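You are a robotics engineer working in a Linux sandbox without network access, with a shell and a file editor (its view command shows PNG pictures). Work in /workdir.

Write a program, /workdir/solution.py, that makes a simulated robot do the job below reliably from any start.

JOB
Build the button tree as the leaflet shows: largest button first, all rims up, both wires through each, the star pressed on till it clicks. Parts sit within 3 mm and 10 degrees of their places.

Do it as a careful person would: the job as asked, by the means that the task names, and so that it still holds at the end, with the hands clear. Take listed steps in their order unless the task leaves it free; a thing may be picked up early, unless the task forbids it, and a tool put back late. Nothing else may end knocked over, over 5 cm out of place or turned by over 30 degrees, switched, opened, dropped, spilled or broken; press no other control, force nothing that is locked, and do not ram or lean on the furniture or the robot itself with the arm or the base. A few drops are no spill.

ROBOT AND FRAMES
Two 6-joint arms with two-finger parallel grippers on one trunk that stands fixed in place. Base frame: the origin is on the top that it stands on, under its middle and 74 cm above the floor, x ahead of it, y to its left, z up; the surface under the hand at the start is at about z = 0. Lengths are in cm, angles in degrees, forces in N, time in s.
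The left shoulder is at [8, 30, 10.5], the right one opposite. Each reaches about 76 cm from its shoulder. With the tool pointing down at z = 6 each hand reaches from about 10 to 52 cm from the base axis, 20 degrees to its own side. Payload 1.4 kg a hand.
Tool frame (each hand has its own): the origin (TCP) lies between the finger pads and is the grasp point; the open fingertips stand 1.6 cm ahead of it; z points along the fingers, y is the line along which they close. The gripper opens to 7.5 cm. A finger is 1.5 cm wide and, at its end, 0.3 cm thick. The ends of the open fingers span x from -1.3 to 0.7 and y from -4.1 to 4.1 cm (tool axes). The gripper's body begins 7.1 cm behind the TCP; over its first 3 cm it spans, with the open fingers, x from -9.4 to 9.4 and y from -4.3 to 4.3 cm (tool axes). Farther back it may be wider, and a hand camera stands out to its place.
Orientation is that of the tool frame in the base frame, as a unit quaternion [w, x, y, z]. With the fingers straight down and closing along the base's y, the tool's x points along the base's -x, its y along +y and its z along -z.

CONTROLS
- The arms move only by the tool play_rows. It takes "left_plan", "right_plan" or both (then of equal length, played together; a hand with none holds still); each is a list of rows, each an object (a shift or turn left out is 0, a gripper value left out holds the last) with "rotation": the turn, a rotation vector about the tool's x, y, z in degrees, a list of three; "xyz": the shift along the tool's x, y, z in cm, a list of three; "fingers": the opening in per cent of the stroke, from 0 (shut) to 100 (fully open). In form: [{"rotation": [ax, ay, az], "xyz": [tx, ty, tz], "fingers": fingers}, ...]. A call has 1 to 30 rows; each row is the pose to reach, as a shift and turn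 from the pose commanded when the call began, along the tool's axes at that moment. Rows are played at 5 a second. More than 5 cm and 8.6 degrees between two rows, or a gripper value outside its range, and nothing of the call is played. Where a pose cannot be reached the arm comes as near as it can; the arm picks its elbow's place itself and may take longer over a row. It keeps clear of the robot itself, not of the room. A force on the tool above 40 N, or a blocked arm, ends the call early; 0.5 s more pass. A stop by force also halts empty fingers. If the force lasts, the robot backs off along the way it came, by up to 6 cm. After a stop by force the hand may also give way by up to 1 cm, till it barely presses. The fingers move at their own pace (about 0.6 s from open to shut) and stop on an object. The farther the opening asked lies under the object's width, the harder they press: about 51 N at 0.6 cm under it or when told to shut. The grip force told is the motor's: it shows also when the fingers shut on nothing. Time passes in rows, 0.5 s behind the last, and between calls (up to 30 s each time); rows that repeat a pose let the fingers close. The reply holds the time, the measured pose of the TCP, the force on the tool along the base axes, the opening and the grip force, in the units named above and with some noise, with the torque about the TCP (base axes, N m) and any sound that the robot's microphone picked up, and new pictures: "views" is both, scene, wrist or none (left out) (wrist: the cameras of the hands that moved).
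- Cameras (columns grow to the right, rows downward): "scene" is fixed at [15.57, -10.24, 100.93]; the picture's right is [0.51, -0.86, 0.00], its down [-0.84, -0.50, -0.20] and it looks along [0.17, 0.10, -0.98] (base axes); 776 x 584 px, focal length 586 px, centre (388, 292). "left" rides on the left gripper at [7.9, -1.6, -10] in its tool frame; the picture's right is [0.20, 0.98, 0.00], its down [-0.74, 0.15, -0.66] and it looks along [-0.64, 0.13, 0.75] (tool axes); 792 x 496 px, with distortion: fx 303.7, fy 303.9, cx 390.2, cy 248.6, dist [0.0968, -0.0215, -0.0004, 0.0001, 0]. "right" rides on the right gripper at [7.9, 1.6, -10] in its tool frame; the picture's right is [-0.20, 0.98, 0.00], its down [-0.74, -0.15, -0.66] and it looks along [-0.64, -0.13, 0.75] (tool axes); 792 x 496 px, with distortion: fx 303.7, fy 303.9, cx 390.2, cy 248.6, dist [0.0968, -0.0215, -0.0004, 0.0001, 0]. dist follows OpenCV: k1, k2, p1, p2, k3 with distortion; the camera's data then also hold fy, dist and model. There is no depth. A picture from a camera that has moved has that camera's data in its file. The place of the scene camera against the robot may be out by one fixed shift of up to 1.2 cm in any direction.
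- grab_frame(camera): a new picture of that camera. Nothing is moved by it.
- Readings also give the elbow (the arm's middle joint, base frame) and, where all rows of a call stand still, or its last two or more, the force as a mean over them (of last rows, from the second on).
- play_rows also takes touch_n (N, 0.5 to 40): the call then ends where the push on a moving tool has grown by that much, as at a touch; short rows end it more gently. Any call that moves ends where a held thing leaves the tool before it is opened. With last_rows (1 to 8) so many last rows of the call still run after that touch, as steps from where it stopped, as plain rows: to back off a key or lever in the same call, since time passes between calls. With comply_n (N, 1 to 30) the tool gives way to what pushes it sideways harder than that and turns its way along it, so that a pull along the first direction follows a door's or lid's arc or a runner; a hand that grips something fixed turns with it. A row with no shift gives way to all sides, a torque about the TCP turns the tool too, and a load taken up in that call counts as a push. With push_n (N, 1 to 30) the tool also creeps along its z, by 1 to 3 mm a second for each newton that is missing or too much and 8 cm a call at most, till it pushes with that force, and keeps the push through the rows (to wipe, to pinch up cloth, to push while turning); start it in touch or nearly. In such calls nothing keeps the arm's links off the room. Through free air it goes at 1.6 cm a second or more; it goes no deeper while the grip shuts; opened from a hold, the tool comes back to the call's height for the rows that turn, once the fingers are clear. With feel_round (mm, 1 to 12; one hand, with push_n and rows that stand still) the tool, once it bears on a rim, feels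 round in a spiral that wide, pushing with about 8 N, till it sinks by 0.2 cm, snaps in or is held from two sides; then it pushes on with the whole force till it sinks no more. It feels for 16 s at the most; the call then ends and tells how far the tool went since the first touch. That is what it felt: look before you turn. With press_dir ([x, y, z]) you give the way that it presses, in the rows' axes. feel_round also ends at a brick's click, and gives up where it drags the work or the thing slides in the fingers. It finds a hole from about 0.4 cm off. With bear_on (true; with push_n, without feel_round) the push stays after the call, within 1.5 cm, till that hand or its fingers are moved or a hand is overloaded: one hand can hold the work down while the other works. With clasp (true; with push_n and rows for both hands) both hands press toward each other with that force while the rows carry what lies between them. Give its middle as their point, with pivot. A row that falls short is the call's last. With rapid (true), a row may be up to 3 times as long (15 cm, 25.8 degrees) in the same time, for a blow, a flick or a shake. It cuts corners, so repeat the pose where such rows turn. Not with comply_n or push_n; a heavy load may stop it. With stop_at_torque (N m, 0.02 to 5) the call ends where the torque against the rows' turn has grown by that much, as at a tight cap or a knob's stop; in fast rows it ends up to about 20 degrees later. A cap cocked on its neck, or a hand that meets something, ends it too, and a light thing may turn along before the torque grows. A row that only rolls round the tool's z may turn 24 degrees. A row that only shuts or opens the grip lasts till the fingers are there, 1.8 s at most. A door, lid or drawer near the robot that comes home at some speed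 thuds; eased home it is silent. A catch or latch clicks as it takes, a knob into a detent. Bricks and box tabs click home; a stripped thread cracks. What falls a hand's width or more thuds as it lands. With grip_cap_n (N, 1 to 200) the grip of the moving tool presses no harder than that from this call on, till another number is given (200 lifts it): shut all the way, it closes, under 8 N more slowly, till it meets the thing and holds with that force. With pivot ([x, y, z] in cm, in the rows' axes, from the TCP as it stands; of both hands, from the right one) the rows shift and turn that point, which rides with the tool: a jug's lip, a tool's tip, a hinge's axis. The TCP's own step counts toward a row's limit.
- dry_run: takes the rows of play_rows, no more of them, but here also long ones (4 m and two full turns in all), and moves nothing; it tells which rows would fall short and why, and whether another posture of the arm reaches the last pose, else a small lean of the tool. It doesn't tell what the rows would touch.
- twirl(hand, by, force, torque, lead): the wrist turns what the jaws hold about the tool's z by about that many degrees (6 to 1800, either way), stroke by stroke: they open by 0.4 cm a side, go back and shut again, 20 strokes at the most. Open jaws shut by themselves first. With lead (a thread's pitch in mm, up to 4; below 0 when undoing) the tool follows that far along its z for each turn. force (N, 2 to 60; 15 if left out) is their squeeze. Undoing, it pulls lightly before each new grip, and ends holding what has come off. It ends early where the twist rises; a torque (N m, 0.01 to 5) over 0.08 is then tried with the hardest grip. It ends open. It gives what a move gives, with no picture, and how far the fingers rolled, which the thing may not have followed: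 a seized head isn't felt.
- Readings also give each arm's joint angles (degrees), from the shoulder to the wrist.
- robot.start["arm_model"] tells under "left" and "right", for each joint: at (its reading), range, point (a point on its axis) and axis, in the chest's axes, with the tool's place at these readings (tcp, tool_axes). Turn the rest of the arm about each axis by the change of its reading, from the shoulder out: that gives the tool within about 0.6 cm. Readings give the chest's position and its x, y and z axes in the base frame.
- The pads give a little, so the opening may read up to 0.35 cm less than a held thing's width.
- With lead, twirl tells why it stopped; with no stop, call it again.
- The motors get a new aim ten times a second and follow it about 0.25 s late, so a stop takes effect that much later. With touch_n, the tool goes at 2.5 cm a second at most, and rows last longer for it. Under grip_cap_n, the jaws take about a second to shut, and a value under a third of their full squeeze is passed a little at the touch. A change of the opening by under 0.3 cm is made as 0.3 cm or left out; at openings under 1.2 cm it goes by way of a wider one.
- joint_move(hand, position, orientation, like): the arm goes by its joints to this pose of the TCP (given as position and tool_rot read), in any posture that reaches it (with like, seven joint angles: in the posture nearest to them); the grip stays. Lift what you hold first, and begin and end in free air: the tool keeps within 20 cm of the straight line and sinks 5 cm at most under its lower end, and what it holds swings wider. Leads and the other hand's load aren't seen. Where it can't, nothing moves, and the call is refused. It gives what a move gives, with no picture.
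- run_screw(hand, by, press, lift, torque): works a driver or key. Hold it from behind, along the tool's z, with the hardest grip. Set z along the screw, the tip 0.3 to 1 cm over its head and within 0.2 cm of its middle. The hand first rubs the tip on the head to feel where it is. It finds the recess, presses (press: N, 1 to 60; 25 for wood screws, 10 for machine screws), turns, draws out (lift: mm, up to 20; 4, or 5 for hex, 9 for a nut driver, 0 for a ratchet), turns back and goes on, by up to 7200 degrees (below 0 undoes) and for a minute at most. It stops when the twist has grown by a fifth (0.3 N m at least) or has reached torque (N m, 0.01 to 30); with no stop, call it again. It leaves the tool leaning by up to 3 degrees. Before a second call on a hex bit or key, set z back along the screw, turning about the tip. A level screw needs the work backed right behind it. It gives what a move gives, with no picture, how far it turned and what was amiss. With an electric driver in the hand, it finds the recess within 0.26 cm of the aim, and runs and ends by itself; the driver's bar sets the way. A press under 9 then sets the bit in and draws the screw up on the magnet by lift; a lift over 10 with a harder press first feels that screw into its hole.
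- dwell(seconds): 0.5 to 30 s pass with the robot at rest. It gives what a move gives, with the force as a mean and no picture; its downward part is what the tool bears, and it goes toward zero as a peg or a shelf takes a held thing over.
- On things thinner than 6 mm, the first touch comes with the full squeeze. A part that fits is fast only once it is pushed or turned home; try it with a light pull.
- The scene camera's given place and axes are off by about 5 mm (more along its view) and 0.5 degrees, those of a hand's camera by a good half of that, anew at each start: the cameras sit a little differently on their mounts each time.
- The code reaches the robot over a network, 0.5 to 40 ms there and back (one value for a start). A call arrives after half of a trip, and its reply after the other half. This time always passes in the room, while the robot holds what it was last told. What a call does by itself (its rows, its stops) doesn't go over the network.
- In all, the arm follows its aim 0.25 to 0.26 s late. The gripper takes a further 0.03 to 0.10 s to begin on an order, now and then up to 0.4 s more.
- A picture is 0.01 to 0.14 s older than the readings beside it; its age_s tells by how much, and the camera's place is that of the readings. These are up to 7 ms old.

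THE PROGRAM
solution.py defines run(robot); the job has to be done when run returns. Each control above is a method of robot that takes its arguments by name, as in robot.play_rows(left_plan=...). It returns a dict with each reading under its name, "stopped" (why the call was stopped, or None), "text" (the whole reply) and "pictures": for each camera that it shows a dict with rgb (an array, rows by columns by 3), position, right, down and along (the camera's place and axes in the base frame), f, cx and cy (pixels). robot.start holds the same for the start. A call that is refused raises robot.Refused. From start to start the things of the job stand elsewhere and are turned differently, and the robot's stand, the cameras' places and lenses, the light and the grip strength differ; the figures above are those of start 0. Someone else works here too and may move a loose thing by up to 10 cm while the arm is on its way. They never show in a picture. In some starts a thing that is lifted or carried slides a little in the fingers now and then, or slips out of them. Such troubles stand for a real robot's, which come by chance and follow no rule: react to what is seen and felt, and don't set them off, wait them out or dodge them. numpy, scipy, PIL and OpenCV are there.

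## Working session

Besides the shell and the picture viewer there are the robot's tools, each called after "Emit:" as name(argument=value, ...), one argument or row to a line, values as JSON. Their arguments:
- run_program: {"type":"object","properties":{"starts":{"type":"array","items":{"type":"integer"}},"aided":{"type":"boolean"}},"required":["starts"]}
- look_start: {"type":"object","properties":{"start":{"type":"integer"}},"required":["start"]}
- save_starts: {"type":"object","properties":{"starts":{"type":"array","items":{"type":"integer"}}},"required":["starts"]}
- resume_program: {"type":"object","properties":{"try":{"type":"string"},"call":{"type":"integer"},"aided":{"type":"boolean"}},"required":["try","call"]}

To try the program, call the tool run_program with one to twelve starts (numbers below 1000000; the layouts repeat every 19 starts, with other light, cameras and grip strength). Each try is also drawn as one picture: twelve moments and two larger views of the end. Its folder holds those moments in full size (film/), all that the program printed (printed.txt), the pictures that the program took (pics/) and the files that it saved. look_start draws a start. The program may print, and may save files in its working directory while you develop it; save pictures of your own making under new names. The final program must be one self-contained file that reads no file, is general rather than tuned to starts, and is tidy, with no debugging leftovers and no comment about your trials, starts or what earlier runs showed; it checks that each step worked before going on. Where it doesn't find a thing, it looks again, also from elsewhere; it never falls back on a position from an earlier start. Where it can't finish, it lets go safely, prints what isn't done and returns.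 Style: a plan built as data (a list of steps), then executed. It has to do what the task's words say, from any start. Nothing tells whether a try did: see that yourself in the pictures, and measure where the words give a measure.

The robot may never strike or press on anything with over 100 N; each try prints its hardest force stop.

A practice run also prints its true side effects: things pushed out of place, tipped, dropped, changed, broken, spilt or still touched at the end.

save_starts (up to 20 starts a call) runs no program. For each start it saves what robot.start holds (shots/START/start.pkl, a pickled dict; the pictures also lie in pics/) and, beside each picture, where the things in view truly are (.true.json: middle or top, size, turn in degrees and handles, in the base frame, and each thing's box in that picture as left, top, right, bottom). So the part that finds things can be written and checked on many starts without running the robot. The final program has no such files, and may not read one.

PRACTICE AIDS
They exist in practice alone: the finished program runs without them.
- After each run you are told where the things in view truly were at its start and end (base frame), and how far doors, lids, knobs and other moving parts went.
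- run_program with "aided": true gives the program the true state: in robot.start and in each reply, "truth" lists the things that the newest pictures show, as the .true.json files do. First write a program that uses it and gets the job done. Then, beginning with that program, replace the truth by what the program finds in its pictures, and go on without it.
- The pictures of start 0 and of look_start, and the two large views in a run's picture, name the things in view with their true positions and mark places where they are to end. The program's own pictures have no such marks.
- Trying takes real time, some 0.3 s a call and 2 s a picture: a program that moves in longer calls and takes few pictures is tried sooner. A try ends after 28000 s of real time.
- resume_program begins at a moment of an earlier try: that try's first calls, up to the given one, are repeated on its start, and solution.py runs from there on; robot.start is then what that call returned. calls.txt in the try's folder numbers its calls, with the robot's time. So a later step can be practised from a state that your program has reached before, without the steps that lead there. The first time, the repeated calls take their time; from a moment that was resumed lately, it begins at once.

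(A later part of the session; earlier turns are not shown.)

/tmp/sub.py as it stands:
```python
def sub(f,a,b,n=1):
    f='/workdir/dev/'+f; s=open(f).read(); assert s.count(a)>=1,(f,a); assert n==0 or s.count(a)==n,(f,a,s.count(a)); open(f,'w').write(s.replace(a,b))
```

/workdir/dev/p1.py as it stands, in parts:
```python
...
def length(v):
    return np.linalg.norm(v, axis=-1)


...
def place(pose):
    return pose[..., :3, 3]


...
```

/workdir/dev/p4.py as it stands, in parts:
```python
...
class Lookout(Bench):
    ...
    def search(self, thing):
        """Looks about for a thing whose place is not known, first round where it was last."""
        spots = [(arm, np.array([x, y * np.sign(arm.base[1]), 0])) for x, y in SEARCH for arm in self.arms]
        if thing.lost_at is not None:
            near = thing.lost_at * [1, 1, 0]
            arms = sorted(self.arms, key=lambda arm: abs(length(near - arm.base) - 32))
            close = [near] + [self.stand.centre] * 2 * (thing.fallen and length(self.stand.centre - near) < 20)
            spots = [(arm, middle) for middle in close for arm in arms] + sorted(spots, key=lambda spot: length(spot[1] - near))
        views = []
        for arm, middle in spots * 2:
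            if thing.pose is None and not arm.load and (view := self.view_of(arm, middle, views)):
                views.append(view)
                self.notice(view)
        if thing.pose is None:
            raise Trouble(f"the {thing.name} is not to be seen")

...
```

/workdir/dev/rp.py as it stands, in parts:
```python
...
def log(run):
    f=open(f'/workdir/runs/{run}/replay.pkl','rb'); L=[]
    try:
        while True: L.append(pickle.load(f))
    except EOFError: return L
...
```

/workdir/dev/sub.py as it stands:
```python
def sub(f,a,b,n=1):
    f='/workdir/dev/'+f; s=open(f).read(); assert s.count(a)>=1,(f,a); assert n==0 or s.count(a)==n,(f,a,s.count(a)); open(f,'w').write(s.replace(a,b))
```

```bash
cd /workdir/dev && cat p3.py hook.py h2.py x_drop.py ds.py rp.py build.sh
```

```text
# ------------------------------------------------------------------ motion

# Balls that cover an arm, as (frame, x, y, z, radius); frame 6 is the tool.
ARM_BALLS = np.array(
    [(1, 0, y, 0, 4.3) for y in (-2.2, 2.2)] + [(1, 0, 0, z, 4.2) for z in (5, 10, 15, 20)] + [(2, 0, 0, 0, 5.5)]
    + [(2, x, 0, 6, 4.3) for x in (6, 12, 18, 24.5)] + [(3, 7.4, 0, z, 3.8) for z in (0, 4.5)]
    + [(6, -4.4, 0, -12.5, 3.5)] + [(6, x, y, -8.2, 2.2) for x in (-7.4, -4.2, -0.8) for y in (-2.4, 2.4)])
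FINGER_BALLS = np.array(
    [(0.35, 0.15, 1.4, 0.22), (-0.45, 0.15, 1.4, 0.22), (0.35, 0.25, 0, 0.3), (-1.5, 0.25, 0, 0.3), (0.4, 0.5, -2, 0.5),
     (-3.1, 0.5, -2, 0.5), (0.4, 0.8, -4, 0.8), (-5, 0.8, -4, 0.8), (-2.3, 0.8, -4, 0.8)]
    + [(x, 1.1, -6.2, 1.1) for x in (0.4, -2.3, -5, -8)] + [(x, 2.6, -6.8, 1.2) for x in (0.2, -3.5, -7.5)])
# Upright cylinders, as (x, y, radius, top): the trunk, which leans back, and the feet of the arms.
FIXED_POSTS = ([(0, 0, 5.3, 8), (-2, 0, 4.5, 100), (-9, 0, 5, 100), (-20, 0, 10, 100)]
               + [(*base[:2], 3.5, 7) for base in BASES.values()])
JOINT_STIFFNESS = np.array([8000, 8000, 8000, 1050, 1050, 1050])  # N cm per radian


def gap(a, b):
    """The least distance between two sets of balls."""
    apart = length(a[0][..., :, None, :] - b[0][..., None, :, :])
    return (apart - a[1][:, None] - b[1]).min((-1, -2))


def read_pose(reply, side):
    pose = shift(reply[side + "_position"])
    pose[:3, :3] = Rotation.from_quat(np.roll(reply[side + "_tool_rot"], -1)).as_matrix()
    return pose


def sweep(a, b, step=3.0):
    """Joint angles along the straight way from a to b."""
    return np.linspace(a, b, int(np.abs(b - a).max() / step) + 2)


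class Arm:
    """One arm.  Its true joint angles are the angles read plus offsets that have to be learnt."""

    def __init__(self, robot, side):
        self.robot, self.side, self.reply = robot, side, robot.start
        self.told_base = BASES[side]
        self.aim = self.first = self.read
        self.set_errors(np.zeros(9))
        self.lens = Lens(robot.start["pictures"][side])
        self.told_mount = inv(read_pose(self.reply, side)) @ camera_pose(robot.start["pictures"][side])
        self.mount = self.told_mount
        self.load = self.hold = self.found = None  # the part in the fingers, its hold, and the pose it was taken from
        self.way_out = None  # where the tool has to go first when it is close to things
        self.heard = []
        outward = np.sign(BASES[side][1]) * 15
        self.rest = inverse(np.zeros(3), turn(Z, outward) @ shift([22, 0, 21]) @ hand(0, 28))

    def set_errors(self, errors):
        """Takes six joint offsets and a shift; the offsets leave the tool's place at the start as it was read."""
        self.errors, self.offsets = errors, errors[:6]
        told, true = place(forward(self.told_base, np.array([self.first, self.first + self.offsets])))
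        self.base = self.told_base + told - true + errors[6:]
        self.base_shifts = np.c_[-np.radians(twists(self.told_base, self.first + self.offsets, true)[:3]), np.eye(3)]

    @property
    def read(self):
        return inverse(self.told_base, read_pose(self.reply, self.side))

    @property
    def q(self):
        return self.read + self.offsets

    @property
    def pose(self):
        return forward(self.base, self.q)

    @property
    def width(self):
        return self.reply[self.side + "_width"]

    @property
    def force(self):
        return np.array(self.reply[self.side + "_wrist_force"])

    def slack(self, q):
        """Degrees left to the nearest joint limit."""
        return np.minimum(q - self.offsets - LOW, HIGH - q + self.offsets).min(-1)

    def balls(self, q, width=None, daring=0.0):
        """Middles, radii and frames of balls that cover arm and load; with daring, thinner fingers and no load."""
        side, half = self.told_mount[1, 3], np.asarray(self.width if width is None else width) / 2
        extra = [(6, 8.5, side, -10.8, 1.9), (6, 5.2, side, -11.2, 1.3), (6, 2, side / 2, -11.8, 1.3)]
        if self.load and not daring:
            extra.append((6, *self.load.at(self.hold).centre, self.load.radius))
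        fingers = [(6, x, sign * y, z, r - daring) for x, y, z, r in FINGER_BALLS for sign in (-1, 1)]
        table = np.vstack([fingers, ARM_BALLS, extra])
        link, sides = table[:, 0].astype(int), np.sign(table[:, 2]) * (np.arange(len(table)) < len(fingers))
        chain = frames(self.told_base, inverse(self.told_base, forward(self.base, q)))[..., link, :, :]
        local = table[:, 1:4] + half[..., None, None] * np.outer(sides, Y)
        return np.einsum("...ij,...j->...i", chain[..., :3, :3], local) + place(chain), table[:, 4], link

    def play(self, aims, width=None):
        """Commands a series of joint angles (as read), one a row."""
        for first in range(0, len(aims), 30):
            batch = aims[first:first + 30]
            steps = inv(forward(self.base, self.aim)) @ forward(self.base, np.array(batch))
            rows = [{"xyz": place(s).tolist(), "rotation": rotvec(s).tolist()} for s in steps]
            if width is not None:
                rows[0]["fingers"] = float(np.clip(100 * width / STROKE, 0, 100))
            self.reply = self.robot.play_rows(**{self.side + "_plan": rows})
            self.heard.append(str(self.reply.get("heard", "")))
            if self.reply["stopped"] or "out of reach" in self.reply["text"]:
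                self.aim = self.read
                raise Trouble(f"the {self.side} arm was stopped: {self.reply['stopped'] or 'out of reach'}")
            self.aim = batch[-1]

    def travel(self, way, width=None):
        """Runs through a list of true joint angles, gently at both ends."""
        corners = [self.aim] + [q - self.offsets for q in way]
        dense = np.vstack([sweep(a, b, 0.5) for a, b in zip(corners, corners[1:])])
        poses = forward(self.base, dense)
        steps = inv(poses[:-1]) @ poses[1:]
        effort = np.max([length(place(steps)) / 4, length(rotvec(steps)) / 7.5,
                         np.abs(np.diff(dense, axis=0)).max(1) / 9], 0)
        effort = np.r_[0, np.cumsum(effort + 1e-9)]
        pace = np.minimum(np.arange(1, effort[-1] + 5) / 3, 1)
        marks = np.cumsum(np.minimum(pace, pace[::-1]))
        marks *= effort[-1] / marks[-1]
        self.play(np.array([np.interp(marks, effort, joint) for joint in dense.T]).T, width)

    def move(self, step, spin=np.zeros(3), about=None, speed=4.0, trim=(1, 1, 1), within=0.04):
        """Shifts the tool on a straight line and turns it about a point, from where it truly is."""
        start, q = self.pose, self.q
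        about = place(start) if about is None else about
        count = int(max(length(step) * 5 / speed, length(spin) / 3)) + 1
        shares = np.arange(1, count + 1) / count
        way = inverse(self.base, shift(about + np.outer(shares, step)) @ turn(spin, shares) @ shift(-about) @ start)
        if self.slack(way).min() < min(0, self.slack(q)):
            raise Trouble(f"the {self.side} arm is at the end of its reach")
        self.play(self.aim + way - q)
        self.settle(inv(start) @ shift(about), about + step, trim, within)

    def settle(self, point, goal, trim, within):
        """Brings a point of the hand to its goal with the three big joints, which stick least."""
        for _ in range(4):
            at = place(self.pose @ point)
            miss = (goal - at) * trim
            if length(miss) < within:
                break
            levers = twists(self.base, self.q, at)[:3, :3]
            change = np.linalg.solve(levers.T @ levers + 2 * np.eye(3), levers.T @ np.clip(miss, -0.6, 0.6))
            self.play([self.aim + np.r_[np.degrees(change), 0, 0, 0]])

    def move_to(self, goal, **how):
        self.move(place(goal) - place(self.pose), rotvec(goal @ inv(self.pose)), **how)

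    def push(self, force, point):
        """Adds to the force with which a point of the hand presses, by aiming each joint past its place."""
        bend = np.degrees(force @ twists(self.base, self.q, point)[:3] / JOINT_STIFFNESS)
        self.play(sweep(self.aim, self.aim + bend, 1.0)[1:])

    def grip(self, width):
        self.play([self.aim], width)

    def leave(self):
        """Backs straight out of a tight place."""
        if self.way_out is not None:
            step, self.way_out = self.way_out - place(self.pose), None
            self.move(step, within=1)

    def holds(self):
        """Whether the fingers are as far apart as the load is wide."""
        return self.load is not None and abs(self.width - self.load.span(self.hold) + 0.17) < 0.3

    def look(self):
        return View(self.robot.grab_frame(camera=self.side)["pictures"][self.side], self)

    def things(self):
        return hand_things(self.pose, self.width)


class Bench:
    """The robot, what is known of the things on the table, and moves that keep clear of them."""

    def __init__(self, robot):
        self.robot = robot
        self.arms = [Arm(robot, side) for side in BASES]
        self.depth = 38.0
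        self.stand = Stand()
        self.loose = [Button(*kind) for kind in BUTTONS.items()] + [Star()]

    def other(self, arm):
        return self.arms[arm is self.arms[0]]

    def lying(self):
        """The parts that are neither on the tree nor in a hand."""
        return [part for part in self.loose if all(arm.load is not part for arm in self.arms)]

    def posts(self, without=()):
        """Upright cylinders round the things on the table; till the stand is found, it may be anywhere."""
        if self.stand.pose is None:
            return [(0, 0, 200, self.stand.height)]
        posts = [(*part.centre[:2], part.radius, 2 * part.centre[2] + 0.4) for part in self.lying()
                 if part.pose is not None and part not in without] + [(*self.stand.centre[:2], 5, 0.8)]
        if self.stand not in without:
            posts += [(*self.stand.centre[:2], 2.9, self.stand.top), (*self.stand.centre[:2], 2, self.stand.height)]
        return posts

    def clearance(self, arm, q, width=None, others=None, without=(), daring=0.0):
        """How far the arm, at joint angles q, is from all that it must not touch; others are the other arm's balls."""
        middles, radii, link = arm.balls(q, width, daring)
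        moving, outer, inner = link > 1, link == 6, link <= 2
        x, y, z = np.moveaxis(middles[..., moving, :], -1, 0)
        # The leaflet leans back, and the boxes stand, a little behind the farthest thing of the job.
        room = [z + 1, 58 - np.abs(y), 0.9 * (self.depth + 3.5 + z / 2 - x), np.maximum(self.depth + 5.5 - x, z - 8.3)]
        for px, py, radius, top in FIXED_POSTS + self.posts(without):
            beside, above = np.hypot(x - px, y - py) - radius, z - top
            room.append(np.where((beside > 0) & (above > 0), np.hypot(beside, above), np.maximum(beside, above)))
        others = [self.other(arm).balls(self.other(arm).q)] if others is None else others
        return np.min([(np.min(room, 0) - radii[moving]).min(-1),
                       2 * gap((middles[..., outer, :], radii[outer]), (middles[..., inner, :], radii[inner])) + 0.5]
                      + [gap((middles, radii), theirs) for theirs in others], 0)

    def passable(self, arm, corners, ends, wanted):
        """Whether a way keeps the wanted clearance, or as much of it as its two ends allow."""
        q = np.vstack([sweep(a, b) for a, b in zip(corners, corners[1:])])
        if arm.slack(q).min() < min(1.5, *arm.slack(q[[0, -1]])):
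            return False
        needed = np.min([np.minimum(wanted, room - 0.3 + length(q - end) / 12) for end, room in ends], 0)
        return (self.clearance(arm, q) >= needed).all()

    def find_way(self, arm, goal):
        """Joint angles at the corners of a free way to the goal, or None."""
        start, other = arm.q, self.other(arm)
        if gap(arm.balls(goal), other.balls(other.q)) < 1:
            return None
        ends = [(q, self.clearance(arm, q)) for q in (start, goal)]
        for wanted in (3.0, 1.8):
            for count, spread in ((0, 0), (1, 12), (1, 25), (2, 20), (2, 35)):
                line = np.linspace(start, goal, count + 2)
                ways = np.repeat(line[None], 150 if count else 1, 0)
                ways[:, 1:-1] += spread * RNG.normal(size=ways[:, 1:-1].shape)
                if count:
                    ways = ways[(self.clearance(arm, ways[:, 1:-1]) > wanted).all(1)]
                for way in ways[np.argsort(length(np.diff(ways, axis=1)).sum(1))][:40]:
                    if self.passable(arm, way, ends, wanted):
                        return list(way[1:])

    def go(self, arm, goal, width=None):
        """Moves an arm to true joint angles through free space; the other arm makes room if it has to."""
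        arm.leave()
        if np.abs(arm.q - goal).max() < 2.5 and (width is None or abs(width - arm.width) < 0.3):
            return
        if width is not None and width > arm.width + 1.9:
            arm.grip(width)
        way = self.find_way(arm, goal)
        if way is None:
            other = self.other(arm)
            other.leave()
            other.travel(self.find_way(other, other.rest) or [other.q])
            way = self.find_way(arm, goal)
        if way is None:
            raise Trouble(f"there is no free way for the {arm.side} arm")
        arm.travel(way, width)

    def viewpoints(self, arm, points, distances, heights, room, count=12000, **around):
        """Joint angles from which the hand's camera sees all the points; heights are angles above level."""
        middle = points.mean(0)
        toward = bearing(middle - arm.base) + RNG.uniform(-75, 75, count)
        height, distance = RNG.uniform(*heights, count), RNG.uniform(*distances, count)
        eye = place(shift(middle) @ turn(Z, toward) @ turn(Y, height) @ shift(-np.outer(distance, X)))
        tool = hand(toward + RNG.uniform(-35, 35, count), RNG.uniform(45, 85, count) - height)
        tool = tool @ turn(Z, RNG.uniform(-25, 25, count))
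        tool = shift(eye - place(tool @ arm.mount)) @ tool
        q, local = inverse(arm.base, tool), apply(inv(tool), points)
        good = (arm.slack(q) > 6) & arm.lens.shows(arm.lens.pixels(apply(inv(arm.mount), local)), 30).all(1)
        q, local = q[good], local[good]
        q = q[in_sight(place(arm.mount), local, hand_things(np.eye(4), STROKE), 0.4).all(1)]
        return q[self.clearance(arm, q, STROKE, **around) > room]

    def park(self, arm):
        self.go(arm, arm.rest)

# ======== dev hooks
import pickle, time
np.set_printoptions(precision=2,suppress=True,linewidth=170)
_f=None
def say(*a):
    global _f
    if _f is None: _f=open('say.txt','w')
    print(*a,file=_f,flush=True)
class Tap:
    def __init__(s,robot):
        s.r=robot; s.start=robot.start; s.Refused=robot.Refused; s.truth={}; s.n=0
        s.f=None if hasattr(robot,'replaying') and robot.replaying is True else open('replay.pkl','wb'); s.rec('start',{},robot.start)
    def rec(s,name,k,o):
        for t in o.get('truth') or []: s.truth[t['size'][0] if t['name']=='coat button' else t['name']]=t
        if s.f: pickle.dump((name,k,dict(o,**(dict(state=export(s.b),truths=dict(s.truth)) if name=='grab_frame' else {}))),s.f); s.f.flush()
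        if 't' in o: s.t=o['t']
        return o
    def __getattr__(s,name):
        def f(**k):
            s.n+=1; return s.rec(name,k,getattr(s.r,name)(**k))
        return f
def pkey(p): return p and (round(2*p.radius,1) if isinstance(p,Button) else 'tree '+p.name)
def export(b):
    import inspect
    return dict(tag=[f.function for f in inspect.stack(0)[2:9] if f.function not in ('g','f','look','rec','<lambda>')],depth=b.depth,stand=b.stand.pose,top=b.stand.top,
        loose={pkey(p):(p.pose,p.distance) for p in b.loose},more={pkey(p):(p.fallen,p.lost_at,list(p.reliefs)) for p in b.loose},
        arms={a.side:dict(errors=a.errors,mount=a.mount,hold=a.hold,load=pkey(a.load),aim=a.aim,reply={k:v for k,v in a.reply.items() if k not in('pictures','truth')}) for a in b.arms})

import traceback, functools
TAP=None
key=pkey
def tr(p):
    t=TAP.truth.get(key(p))
    return t and (np.array(t['centre']),t['yaw'],t['tilt'])
def logged(cls,name,after=None):
    f=getattr(cls,name)
    @functools.wraps(f)
    def g(s,*a,**k):
        c=time.process_time(); n=TAP.n
        try: r=f(s,*a,**k)
        except Trouble as e:
            say(f'[{TAP.t:.0f}s #{TAP.n}] {name} TROUBLE {e}'); raise
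        x=''
        if after:
            try: x=after(s,r,*a,**k)
            except Exception as e: x='hookerr '+repr(e)
        if x is not None: say(f'[{TAP.t:.0f}s #{n}-{TAP.n} cpu{time.process_time()-c:.1f}] {name}',x)
        return r
    setattr(cls,name,g)
def err(p):
    t=tr(p)
    if p.pose is None: return f'{p.name}: none'
    if not t: return f'{p.name}: {p.centre}'
    return f'{p.name}: e{(p.centre-t[0])[:2]} z{p.pose[2,3]:.2f} yaw e{wrap(bearing(p.pose[:3,0])-t[1],180):.0f}'
def a_survey(s,r): return '\n  '.join([f'depth {s.depth:.1f}']+[f'{a.side} {a.errors}' for a in s.arms]+[err(p) for p in [s.stand]+s.loose])
def a_close(s,r,g,part,back,*a):
    arm=g.arm; return f'{part.name} {arm.side} cost {g.cost:.1f} w {arm.width} at {place(g.tool)} tilt {np.degrees(np.arccos(-g.tool[2,2])):.0f} q {arm.q.round()} {err(part)} F {arm.force}'
def a_feel(s,r,arm,view,around=()):
    if len(around): return None
    p=arm.load; return f'{r} seen {s.seen:.2f} hold {place(arm.hold)} w {arm.width} tilt {np.degrees(np.arccos(min(1,p.pose[2,2]))):.1f} {err(p)} truth {tr(p)}'
def a_pin(s,r):
    x=err(s.stand)
    if x!=getattr(s,'lastpin',0): s.lastpin=x; return x+f' n{len(s.stand_views)}'
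def a_trace(s,arm,way=None,spin=None):
    p=arm.load; t,st=tr(p),tr(s.stand); f=np.array(arm.reply[arm.side+'_wrist_force'])
    x=f'true way {(st[0]-t[0])[:2]} z {t[0][2]} yaw {wrap(st[1]-t[1],180):.0f} tilt {t[2]}' if t and st else ''
    if way is not None: x=f'way {way} spin {spin.round(1)} sh {share(s.debug[2]).ravel()} '+x
    say(f'   #{TAP.n}',x,'F',f,arm.heard[-1])
Builder.trace=a_trace
logged(Builder,'inspect',lambda s,r,a:f'relief {np.array(a.load.reliefs)*100} above {from_above(a.hold)}' if a.load.fallen or a.load.reliefs[0]<.08 and isinstance(a.load,Button) else None)
logged(Builder,'survey',a_survey); logged(Builder,'close_in',a_close); logged(Builder,'feel_load',a_feel); logged(Builder,'meeting',lambda s,r,g:np.array(s.dbg))
logged(Builder,'pin_stand',a_pin)
for nm in ('approach','thread','press','put_aside','hand_over','recover','give_up'): logged(Builder,nm)
for nm in ('take','fetch','lower','let_go','check'): logged(Builder,nm,lambda *a:None)
logged(Builder,'is_seated',lambda s,r,p,v:f'{r} z {s.debug[1].pose[2,3]:.2f} {share(s.debug[2]).ravel()} truth {tr(p)}')
_i0=Builder.__init__
def _i(s,robot): TAP.b=s; _i0(s,robot)
Builder.__init__=_i
_run=run
def run(robot):
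    global TAP
    TAP=Tap(robot)
    try: _run(TAP)
    except Exception as e:
        say(traceback.format_exc()); print('EXC',repr(e)[:100])
    say('end t',TAP.t,'calls',TAP.n,'cpu',time.process_time())

# practice only: opens the fingers now and then while a part is carried
DROP=np.random.default_rng(); _tv=Arm.travel; DROPS={}
def travel(s,way,width=None):
    p=s.load
    if p and DROPS.get(p,0)<2 and DROP.random()<(.55 if isinstance(p,Button) else .35):
        DROPS[p]=DROPS.get(p,0)+1
        q=np.vstack([sweep(a,b,1) for a,b in zip([s.q]+way,way)]); k=min(len(q)-1,int(DROP.uniform(.15,1.15)*len(q)))
        _tv(s,list(q[:k:8])+[q[k]]); at=place(s.pose@s.hold); s.grip(min(7.5,s.width+1.2)); TAP.dwell(seconds=2)
        o=TAP.grab_frame(camera='scene'); seen=[t for t in o['truth'] if key(p) in(t['size'][0],t['name'])]; st=TAP.b.stand.centre
        say('DROP',p.name,'from',at,'stand',length((at-st)[:2]).round(1),'to',[(t['centre'],t['tilt'],'stand %.1f'%length((t['centre']-st)[:2])) for t in seen])
        raise Trouble('dropped')
    _tv(s,way,width)
Arm.travel=travel
# snapshots with the present code: from ds import *
from dv import *
from rp import log
import rp,glob,os
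class Stub:
    def __init__(s,L): s.L=L; s.start=L[0][2]; s.n=0
    def grab_frame(s,camera):
        while s.L[s.n][0]!='grab_frame' or s.L[s.n][1]['camera']!=camera: s.n+=1
        s.n+=1; return s.L[s.n-1][2]
def key(p): return round(2*p.radius,1) if isinstance(p,Button) else 'tree '+p.name
def shots(L,*tags): return [n for n,e in enumerate(L) if 'state' in e[2] and tuple(e[2]['state']['tag'][:len(tags)])==tags]
def step(b,n):
    b.robot.n=n; S=b.robot.L[n][2]['state']
    for a in b.arms: a.reply=S['arms'][a.side]['reply']; a.aim=S['arms'][a.side]['aim']
def restore(L,n):
    b=Builder(Stub(L)); S=L[n][2]['state']; step(b,n); b.depth=S['depth']; b.stand.pose=S['stand']; P={key(p):p for p in b.loose}
    for k,p in P.items():
        if k in S['loose']: p.pose,p.distance=S['loose'][k]; p.fallen,p.lost_at,p.reliefs=S.get('more',{}).get(k,(False,None,[0,.035]))
        else:
            b.loose.remove(p)
            b.stand.stack(p)
    for a in b.arms:
        A=S['arms'][a.side]; a.set_errors(A['errors']); a.mount,a.hold,a.load=A['mount'],A['hold'],P.get(A['load'])
    return b
def truth(L,n,p):
    t=L[n][2]['truths'].get(key(p)); return t and (np.array(t['centre']),t['yaw'],t['tilt'])
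def runs(*pats): return [os.path.basename(r) for p in pats for r in sorted(glob.glob('/workdir/runs/'+p))]
M=types.SimpleNamespace(apply=apply,edges=edges)
def show(*a,**k): return rp.draw(M,*a,**k)
# offline replay: from rp import *; m,b=replay('014_start0',upto)  (code of that run, or cur=True for the present code)
import pickle,sys,os,types,numpy as np,cv2,glob
np.set_printoptions(precision=2,suppress=True,linewidth=190)
class Stop(BaseException): pass
def log(run):
    f=open(f'/workdir/runs/{run}/replay.pkl','rb'); L=[]
    try:
        while True: L.append(pickle.load(f))
    except EOFError: return L
class Replay:
    replaying=True
    class Refused(Exception): pass
    def __init__(s,run,upto): s.L=log(run); s.start=s.L[0][2]; s.n=0; s.upto=min(upto,len(s.L)-1)
    def next(s,name):
        if s.n>=s.upto: raise Stop
        s.n+=1
        if s.L[s.n][0]!=name: print('diverged at',s.n); raise Stop
        return s.L[s.n][2]
    def __getattr__(s,name): return lambda **k:s.next(name)
def module(f):
    m=types.ModuleType('sol'); sys.modules['sol']=m; exec(compile(open(f).read(),f,'exec'),m.__dict__); return m
def replay(run,upto=99999,cur=False,patch=None):
    m=module('/workdir/solution.py' if cur else f'/workdir/runs/{run}/solution.py'); d=f'/tmp/rp{os.getpid()}'; os.makedirs(d,exist_ok=True); os.chdir(d)
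    keep=[]; i0=m.Builder.__init__
    def init(s,*a): keep.append(s); i0(s,*a)
    m.Builder.__init__=init; m.VIEWS={}; l0=m.Arm.look
    def look(s):
        v=l0(s); m.VIEWS[m.TAP.n]=v; return v
    m.Arm.look=look
    if patch: patch(m)
    try: m.run(Replay(run,upto))
    except Stop: pass
    return m,keep[0]
def draw(m,view,things,around=(),size=600,box=None,reach=3,fresh=True):
    px=np.vstack([view.pixels(m.apply(t.pose,s.corners)) for t in things for s in t.solids])
    if box is None: box=np.r_[px.min(0)-12,px.max(0)+12]
    l,t,r,b=np.clip(np.array(box).astype(int),0,[780,484,792,496]); sc=size/max(r-l,b-t,1)
    im=np.clip(255*(view.image[t:max(b,t+5),l:max(r,l+5)]/200)**.8,0,255).astype(np.uint8); im=cv2.resize(im,None,fx=sc,fy=sc,interpolation=cv2.INTER_CUBIC)
    f=lambda p:tuple(np.round((p-[l,t]+.5)*sc-.5).astype(int).tolist())
    for th in things:
        for P,M,N,W in (m.edges(view,th,[*things,*around,*view.own_hand()],reach) if fresh else view.matches[th]).values():
            for p,q,w in zip(view.pixels(m.apply(th.pose,P)),M,W):
                cv2.circle(im,f(p),1,(0,255,255),-1)
                if w>.3: cv2.circle(im,f(q),1,(255,0,255),-1)
    return im
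def sheet(ims,cols,name='/tmp/m.png'):
    h=max(i.shape[0] for i in ims); w=max(i.shape[1] for i in ims); M=np.zeros((h*(-(-len(ims)//cols)),w*cols,3),np.uint8)
    for k,i in enumerate(ims): M[k//cols*h:k//cols*h+i.shape[0],k%cols*w:k%cols*w+i.shape[1]]=i
    cv2.imwrite(name,M[...,::-1])
#!/bin/sh
cd /workdir/dev; cat p1.py p2.py p3.py p4.py hook.py h2.py $* > ../solution.py; python3 -m py_compile ../solution.py
```

```bash
cd /workdir/dev && sed -n 238,296p p2.py; ls ../runs | tail -30
```

```text
        return np.c_[flat[:, 0], np.ones(len(flat))]

    def shows(self, pixels, border):
        return ((pixels > border) & (pixels < self.size - 1 - border)).all(-1)


def camera_pose(picture):
    pose = shift(picture["position"])
    pose[:3, :3] = Rotation.from_matrix(np.array([picture[k] for k in ("right", "down", "along")]).T).as_matrix()
    return pose


class View:
    """A hand camera's picture with its grey balanced.  Its pose follows the arm's offsets and its own play."""

    def __init__(self, picture, arm):
        rgb = picture["rgb"].astype(np.float32) + 1
        light = rgb.mean(2)
        bright = light >= np.median(light)
        self.image = rgb / np.median(rgb[bright] / light[bright, None], 0)
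        self.arm, self.lens, self.width = arm, arm.lens, arm.width
        self.read = inverse(arm.told_base, camera_pose(picture) @ inv(arm.told_mount))
        self.play = np.zeros(6)
        self.matches, self.holes = {}, {}
        self.lenience = 0.0  # what an edge counts where the thing's colour does not show at it

    @property
    def q(self):
        return self.read + self.arm.offsets + self.play

    @property
    def tool(self):
        return forward(self.arm.base, self.q)

    @property
    def pose(self):
        return self.tool @ self.arm.mount

    def own_hand(self):
        return [] if self.width is None else hand_things(self.tool, self.width)

    def pixels(self, points):
        return self.lens.pixels(apply(inv(self.pose), points))

    def sample(self, pixels):
        flat = pixels.reshape(len(pixels), -1, 2).astype(np.float32)
        colours = cv2.remap(self.image, flat, None, cv2.INTER_LINEAR, borderMode=cv2.BORDER_REPLICATE)
        return colours.reshape(pixels.shape[:-1] + (3,))

    def patches(self, colour, height):
        """The outlines of the patches of a colour, taken to lie level at that height."""
        mask = likeness(cv2.GaussianBlur(self.image, (0, 0), 1), colour) > min(0.6, 0.3 + 0.04 / colour[1])
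        mask = cv2.morphologyEx(mask.astype(np.uint8), cv2.MORPH_OPEN, np.ones((3, 3)))
        pose, found = self.pose, []
        for contour in cv2.findContours(mask, cv2.RETR_EXTERNAL, cv2.CHAIN_APPROX_SIMPLE)[0]:
            rays = self.lens.rays(cv2.convexHull(contour)[:, 0]) @ pose[:3, :3].T
            if cv2.contourArea(contour) > 60 and unit(rays)[:, 2].max() < -0.25:
                found.append(np.float32(pose[:2, 3] + rays[:, :2] * (height - pose[2, 3]) / rays[:, 2:]))
        return found
011_start6
011_start7
011_start8
011_start9
012_start0
012_start1
012_start2
013_start0
013_start10
013_start3
013_start6
014_start0
014_start1
014_start10
014_start12
014_start3
014_start6
015_start3
016_start0
016_start1
016_start11
016_start3
017_start10
017_start2
017_start4
017_start8
018_start10
018_start11
018_start2
018_start5
```

```bash
cd /workdir && for r in runs/018*; do echo == $r; grep -E "DROP|TROUBLE|Error|end t" $r/say.txt | cut -c1-220; done; echo; for r in runs/017*; do echo == $r; grep -E "DROP|TROUBLE|Error|end t" $r/say.txt | cut -c1-220; done
```

```text
== runs/018_start10
DROP 5.8 cm button from [26.44  6.08 17.47] stand 3.3 to [([41.1, -6.9, 0.4], 0, 'stand 22.8')]
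[82s #45] approach TROUBLE dropped
TypeError: can't multiply sequence by non-int of type 'numpy.bool'
end t 82.8 calls 46 cpu 12.039188309
== runs/018_start11
[143s #62] take TROUBLE the 5.8 cm button does not stay in sight
[143s #62] fetch TROUBLE the 5.8 cm button does not stay in sight
DROP 5.8 cm button from [ 30.71 -14.95  11.17] stand 25.8 to [([30.3, -15.4, 0.4], 0, 'stand 26.2')]
[170s #84] approach TROUBLE dropped
TypeError: can't multiply sequence by non-int of type 'numpy.bool'
end t 170.7 calls 85 cpu 35.587565359
== runs/018_start2
DROP 5.8 cm button from [ 40.24 -12.66   9.54] stand 17.9 to [([40.0, -12.6, 0.4], 0, 'stand 17.9')]
[78s #46] approach TROUBLE dropped
TypeError: can't multiply sequence by non-int of type 'numpy.bool'
end t 78.9 calls 47 cpu 13.087563244
== runs/018_start5
DROP 5.8 cm button from [41.07 26.2  18.27] stand 14.6 to [([41.0, 24.3, 0.8], 8, 'stand 12.7')]
[75s #38] approach TROUBLE dropped
TypeError: can't multiply sequence by non-int of type 'numpy.bool'
end t 75.8 calls 39 cpu 12.328261695

== runs/017_start10
[218s #136] close_in TROUBLE the fingers do not shut squarely on the 4.8 cm button
[218s #136] hand_over TROUBLE the fingers do not shut squarely on the 4.8 cm button
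[219s #138] meeting TROUBLE the hands cannot pass the 4.8 cm button to each other
[219s #138] hand_over TROUBLE the hands cannot pass the 4.8 cm button to each other
[303s #190] close_in TROUBLE the fingers do not shut squarely on the 4.3 cm button
[303s #190] hand_over TROUBLE the fingers do not shut squarely on the 4.3 cm button
[305s #192] meeting TROUBLE the hands cannot pass the 4.3 cm button to each other
[305s #192] hand_over TROUBLE the hands cannot pass the 4.3 cm button to each other
[397s #248] close_in TROUBLE the fingers do not shut squarely on the 3.8 cm button
[397s #248] hand_over TROUBLE the fingers do not shut squarely on the 3.8 cm button
[398s #250] meeting TROUBLE the hands cannot pass the 3.8 cm button to each other
[398s #250] hand_over TROUBLE the hands cannot pass the 3.8 cm button to each other
[422s #262] close_in TROUBLE the fingers do not shut squarely on the 3.8 cm button
[422s #262] hand_over TROUBLE the fingers do not shut squarely on the 3.8 cm button
[424s #264] meeting TROUBLE the hands cannot pass the 3.8 cm button to each other
[424s #264] hand_over TROUBLE the hands cannot pass the 3.8 cm button to each other
[437s #270] close_in TROUBLE the 3.8 cm button is not before the fingers
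[437s #270] hand_over TROUBLE the 3.8 cm button is not before the fingers
[438s #272] meeting TROUBLE the hands cannot pass the 3.8 cm button to each other
[438s #272] hand_over TROUBLE the hands cannot pass the 3.8 cm button to each other
end t 465.0 calls 284 cpu 42.229666035
== runs/017_start2
[100s #56] put_aside TROUBLE the left arm was stopped: out of reach
[163s #105] close_in TROUBLE the fingers do not shut squarely on the 5.3 cm button
[163s #105] hand_over TROUBLE the fingers do not shut squarely on the 5.3 cm button
[165s #107] meeting TROUBLE the hands cannot pass the 5.3 cm button to each other
[165s #107] hand_over TROUBLE the hands cannot pass the 5.3 cm button to each other
[196s #126] close_in TROUBLE the fingers do not shut squarely on the 5.3 cm button
[196s #126] hand_over TROUBLE the fingers do not shut squarely on the 5.3 cm button
[198s #128] meeting TROUBLE the hands cannot pass the 5.3 cm button to each other
[198s #128] hand_over TROUBLE the hands cannot pass the 5.3 cm button to each other
[285s #183] close_in TROUBLE the fingers do not shut squarely on the 4.8 cm button
[285s #183] hand_over TROUBLE the fingers do not shut squarely on the 4.8 cm button
[287s #185] meeting TROUBLE the hands cannot pass the 4.8 cm button to each other
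[287s #185] hand_over TROUBLE the hands cannot pass the 4.8 cm button to each other
[496s #325] close_in TROUBLE the fingers do not shut squarely on the 3.2 cm button
[496s #325] hand_over TROUBLE the fingers do not shut squarely on the 3.2 cm button
[498s #327] meeting TROUBLE the hands cannot pass the 3.2 cm button to each other
[498s #327] hand_over TROUBLE the hands cannot pass the 3.2 cm button to each other
[523s #342] close_in TROUBLE the fingers do not shut squarely on the 3.2 cm button
[523s #342] hand_over TROUBLE the fingers do not shut squarely on the 3.2 cm button
[525s #344] meeting TROUBLE the hands cannot pass the 3.2 cm button to each other
[525s #344] hand_over TROUBLE the hands cannot pass the 3.2 cm button to each other
[607s #402] close_in TROUBLE the fingers do not shut squarely on the 2.6 cm button
[607s #402] hand_over TROUBLE the fingers do not shut squarely on the 2.6 cm button
[609s #404] meeting TROUBLE the hands cannot pass the 2.6 cm button to each other
[609s #404] hand_over TROUBLE the hands cannot pass the 2.6 cm button to each other
[634s #420] close_in TROUBLE the fingers do not shut squarely on the 2.6 cm button
[634s #420] hand_over TROUBLE the fingers do not shut squarely on the 2.6 cm button
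[636s #422] meeting TROUBLE the hands cannot pass the 2.6 cm button to each other
[636s #422] hand_over TROUBLE the hands cannot pass the 2.6 cm button to each other
[660s #435] close_in TROUBLE the fingers do not shut squarely on the 2.6 cm button
[660s #435] hand_over TROUBLE the fingers do not shut squarely on the 2.6 cm button
[662s #437] meeting TROUBLE the hands cannot pass the 2.6 cm button to each other
[662s #437] hand_over TROUBLE the hands cannot pass the 2.6 cm button to each other
end t 691.0 calls 451 cpu 65.383709756
== runs/017_start4
[262s #166] close_in TROUBLE the fingers do not shut squarely on the 4.3 cm button
[262s #166] hand_over TROUBLE the fingers do not shut squarely on the 4.3 cm button
[264s #168] meeting TROUBLE the hands cannot pass the 4.3 cm button to each other
[264s #168] hand_over TROUBLE the hands cannot pass the 4.3 cm button to each other
[296s #186] put_aside TROUBLE the right arm was stopped: out of reach
[416s #269] close_in TROUBLE the fingers do not shut squarely on the 3.2 cm button
[416s #269] hand_over TROUBLE the fingers do not shut squarely on the 3.2 cm button
[418s #271] meeting TROUBLE the hands cannot pass the 3.2 cm button to each other
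[418s #271] hand_over TROUBLE the hands cannot pass the 3.2 cm button to each other
[498s #324] close_in TROUBLE the fingers do not shut squarely on the 2.6 cm button
[498s #324] hand_over TROUBLE the fingers do not shut squarely on the 2.6 cm button
[500s #326] meeting TROUBLE the hands cannot pass the 2.6 cm button to each other
[500s #326] hand_over TROUBLE the hands cannot pass the 2.6 cm button to each other
[528s #345] close_in TROUBLE the fingers do not shut squarely on the 2.6 cm button
[528s #345] hand_over TROUBLE the fingers do not shut squarely on the 2.6 cm button
[530s #347] meeting TROUBLE the hands cannot pass the 2.6 cm button to each other
[530s #347] hand_over TROUBLE the hands cannot pass the 2.6 cm button to each other
[554s #361] close_in TROUBLE the fingers do not shut squarely on the 2.6 cm button
[554s #361] hand_over TROUBLE the fingers do not shut squarely on the 2.6 cm button
[556s #363] meeting TROUBLE the hands cannot pass the 2.6 cm button to each other
[556s #363] hand_over TROUBLE the hands cannot pass the 2.6 cm button to each other
end t 583.4 calls 375 cpu 51.656091479
== runs/017_start8
[276s #149] take TROUBLE the 4.8 cm button does not stay in sight
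[738s #489] approach TROUBLE the left arm was stopped: out of reach
[749s #494] approach TROUBLE the right arm was stopped: stopped in row 7 (right hand): the held thing left the tool; the commanded pose is now the measured one
[875s #616] close_in TROUBLE the 3.8 cm button is not before the fingers
[875s #616] take TROUBLE the 3.8 cm button is not before the fingers
[875s #616] fetch TROUBLE the 3.8 cm button is not before the fingers
[1099s #825] close_in TROUBLE the star is not before the fingers
[1099s #825] hand_over TROUBLE the star is not before the fingers
[1099s #825] fetch TROUBLE the star is not before the fingers
[1131s #849] approach TROUBLE the right arm was stopped: stopped in row 8 (right hand): the held thing left the tool; the commanded pose is now the measured one
[1434s #962] take TROUBLE the star is not to be seen
[1434s #962] fetch TROUBLE the star is not to be seen
[1732s #1073] take TROUBLE the star is not to be seen
[1732s #1073] fetch TROUBLE the star is not to be seen
[2099s #1210] take TROUBLE the star is not to be seen
[2099s #1210] fetch TROUBLE the star is not to be seen
[2396s #1320] take TROUBLE the star is not to be seen
[2396s #1320] fetch TROUBLE the star is not to be seen
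end t 2400.3 calls 1321 cpu 182.988058412
```

```bash
cd /workdir/dev && export OMP_NUM_THREADS=1 && python3 - <<'E'
from sub import sub
sub('p4.py','''            close = [near] + [self.stand.centre] * 2 * (thing.fallen and length(self.stand.centre - near) < 20)
''','''            close = [near]
            if thing.fallen and self.stand.pose is not None and length(self.stand.centre - near) < 20:
                close += [self.stand.centre] * 2
''')
E
./build.sh x_drop.py; head -40 ../runs/018_start11/say.txt | cut -c1-200; cat dv.py | head -30; python3 - <<'E'
from ds import *
L=log('018_start11')
for n in range(30,64):
    e=L[n]
    if 'state' in e[2]:
        S=e[2]['state']; print(n,e[1],S['tag'][:3],S['loose'][5.8][0] is not None and place(S['loose'][5.8][0]),S['loose'][5.8][1], L[n][2]['truths'][5.8]['centre'])
E
```

```text
[104s #0-44 cpu25.1] survey depth 38.0
  left [ 0.51 -0.01 -0.55  5.39  2.08 -0.16 -0.45 -0.06  0.15]
  right [ 1.57  0.13  0.56  3.97 -0.23 -0.8   0.46  0.06  0.03]
  stand: e[ 0.06 -0.08] z-0.00 yaw e36
  5.8 cm button: e[ 0.87 -0.15] z0.00 yaw e3
  5.3 cm button: e[ 0.66 -0.28] z0.00 yaw e2
  4.8 cm button: e[-0.57 -0.32] z0.00 yaw e67
  4.3 cm button: e[ 0.37 -0.53] z0.00 yaw e1
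  3.8 cm button: e[-0.05 -0.37] z0.00 yaw e2
  3.2 cm button: e[ 0.38 -0.25] z0.00 yaw e1
  2.6 cm button: e[0.45 0.03] z0.00 yaw e1
  star: none
[104s #44-44 cpu0.4] pin_stand stand: e[ 0.   -0.06] z-0.00 yaw e1 n11
[122s #46-46 cpu0.4] pin_stand stand: e[ 0.03 -0.04] z-0.00 yaw e1 n11
[127s #50-50 cpu0.4] pin_stand stand: e[ 0.05 -0.05] z-0.00 yaw e1 n11
[133s #54-54 cpu0.4] pin_stand stand: e[ 0.05 -0.06] z-0.00 yaw e1 n11
[138s #58-58 cpu0.4] pin_stand stand: e[ 0.05 -0.07] z-0.00 yaw e1 n11
[143s #62] take TROUBLE the 5.8 cm button does not stay in sight
[143s #62] fetch TROUBLE the 5.8 cm button does not stay in sight
[143s #62-62 cpu0.0] recover 
[143s #62-62 cpu0.4] pin_stand stand: e[ 0.05 -0.08] z-0.00 yaw e1 n11
[149s #66-66 cpu0.4] pin_stand stand: e[ 0.05 -0.09] z-0.00 yaw e1 n11
[159s #66-76 cpu0.1] close_in 5.8 cm button right cost 1.8 w 5.66 at [ 25.81 -24.17   1.75] tilt 30 q [ 35. -19.  55.  45. -30.  70.] 5.8 cm button: e[-0.03 -0.91] z-0.01 yaw e0 F [-3.8  1.2 11.6]
[160s #78-78 cpu0.0] feel_load True seen 0.68 hold [0.55 0.   1.78] w 5.78 tilt 1.3 5.8 cm button: e[ 0.58 -0.4 ] z4.14 yaw e0 truth (array([ 25.5, -24.2,   4.6]), 50.0, 1)
DROP 5.8 cm button from [ 30.71 -14.95  11.17] stand 25.8 to [([30.3, -15.4, 0.4], 0, 'stand 26.2')]
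[170s #84] approach TROUBLE dropped
[171s #84-85 cpu0.0] recover 
[171s #85-85 cpu0.4] pin_stand stand: e[ 0.05 -0.1 ] z-0.00 yaw e1 n11
Traceback (most recent call last):
  File "solution.py", line 1617, in run
    try: _run(TAP)
         ~~~~^^^^^
  File "solution.py", line 1529, in run
    if not carry_out(builder, step):
           ~~~~~~~~~^^^^^^^^^^^^^^^
  File "solution.py", line 1518, in carry_out
    action(*filter(None, [step.part]))
    ~~~~~~^^^^^^^^^^^^^^^^^^^^^^^^^^^^
  File "solution.py", line 1574, in g
    try: r=f(s,*a,**k)
# offline helpers: from dv import *
import sys,pickle,time,types
src=''.join(open(f'/workdir/dev/{f}.py').read() for f in ('p1','p2','p3','p4') if __import__('os').path.exists(f'/workdir/dev/{f}.py'))
open('/tmp/cur.py','w').write(src); exec(compile(src,'/tmp/cur.py','exec'))
from lay import layout
np.set_printoptions(precision=2,suppress=True,linewidth=190)
def calset(s,run='011'):
    st,out,T=pickle.load(open(f'/workdir/runs/{run}_start{s}/cal.pkl','rb'))
    b=Bench(types.SimpleNamespace(start=st)); A={a.side:a for a in b.arms}
    V=[View(o['pictures'][side],A[side]) for side,o,rep in out if side in A]
    return b,V,layout(s),T
def draw(view,things,around=(),sc=4,box=None,reach=3,size=None):
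    px=np.vstack([view.pixels(apply(t.pose,s.corners)) for t in things for s in t.solids])
    if box is None: box=np.r_[px.min(0)-12,px.max(0)+12]
    l,t,r,b=np.clip(np.array(box).astype(int),0,[780,484,792,496] if view.arm else 9999)
    if size: sc=size/max(r-l,b-t,1)
    im=np.clip(255*(view.image[t:max(b,t+5),l:max(r,l+5)]/200)**.8,0,255).astype(np.uint8); im=cv2.resize(im,None,fx=sc,fy=sc,interpolation=cv2.INTER_CUBIC)
    f=lambda p:tuple(np.round((p-[l,t]+.5)*sc-.5).astype(int).tolist())
    for th in things:
        for P,M,N,W in edges(view,th,[*things,*around,*view.own_hand()],reach).values():
            for p,m,w in zip(view.pixels(apply(th.pose,P)),M,W):
                cv2.circle(im,f(p),1,(0,255,255),-1)
                if w>.3: cv2.circle(im,f(m),1,(255,0,255),-1)
    return im
def sheet(ims,cols,name='/tmp/m.png'):
    h=max(i.shape[0] for i in ims); w=max(i.shape[1] for i in ims); M=np.zeros((h*(-(-len(ims)//cols)),w*cols,3),np.uint8)
    for k,i in enumerate(ims): M[k//cols*h:k//cols*h+i.shape[0],k%cols*w:k%cols*w+i.shape[1]]=i
    cv2.imwrite(name,M[...,::-1])

def kinds(): return {**{d:Button(d,c) for d,c in BUTTONS.items()},'tree star':Star(),'tree stand':Stand()}
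31 {'camera': 'left'} ['view_of', 'survey', 'carry_out'] False inf [25.7, -24.1, 0.4]
33 {'camera': 'left'} ['view_of', 'survey', 'carry_out'] False inf [25.7, -24.1, 0.4]
36 {'camera': 'right'} ['view_of', 'survey', 'carry_out'] False inf [25.7, -24.1, 0.4]
38 {'camera': 'right'} ['view_of', 'survey', 'carry_out'] False inf [25.7, -24.1, 0.4]
40 {'camera': 'right'} ['view_of', 'survey', 'carry_out'] False inf [25.7, -24.1, 0.4]
42 {'camera': 'right'} ['view_of', 'survey', 'carry_out'] False inf [25.7, -24.1, 0.4]
44 {'camera': 'right'} ['view_of', 'survey', 'carry_out'] False inf [25.7, -24.1, 0.4]
46 {'camera': 'right'} ['take', 'fetch', 'carry_out'] False 29.41727592219749 [25.7, -24.1, 0.4]
48 {'camera': 'right'} ['view_of', 'search', 'take'] False 29.41727592219749 [25.7, -24.1, 0.4]
50 {'camera': 'right'} ['take', 'fetch', 'carry_out'] False 23.84658265040318 [25.7, -24.1, 0.4]
52 {'camera': 'right'} ['view_of', 'search', 'take'] False 23.84658265040318 [25.7, -24.1, 0.4]
54 {'camera': 'right'} ['take', 'fetch', 'carry_out'] False 24.162932950339105 [25.7, -24.1, 0.4]
56 {'camera': 'right'} ['view_of', 'search', 'take'] False 24.162932950339105 [25.7, -24.1, 0.4]
58 {'camera': 'right'} ['take', 'fetch', 'carry_out'] False 23.509611345081954 [25.7, -24.1, 0.4]
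60 {'camera': 'right'} ['view_of', 'search', 'take'] False 23.509611345081954 [25.7, -24.1, 0.4]
62 {'camera': 'right'} ['take', 'fetch', 'carry_out'] False 24.418459538098244 [25.7, -24.1, 0.4]
```

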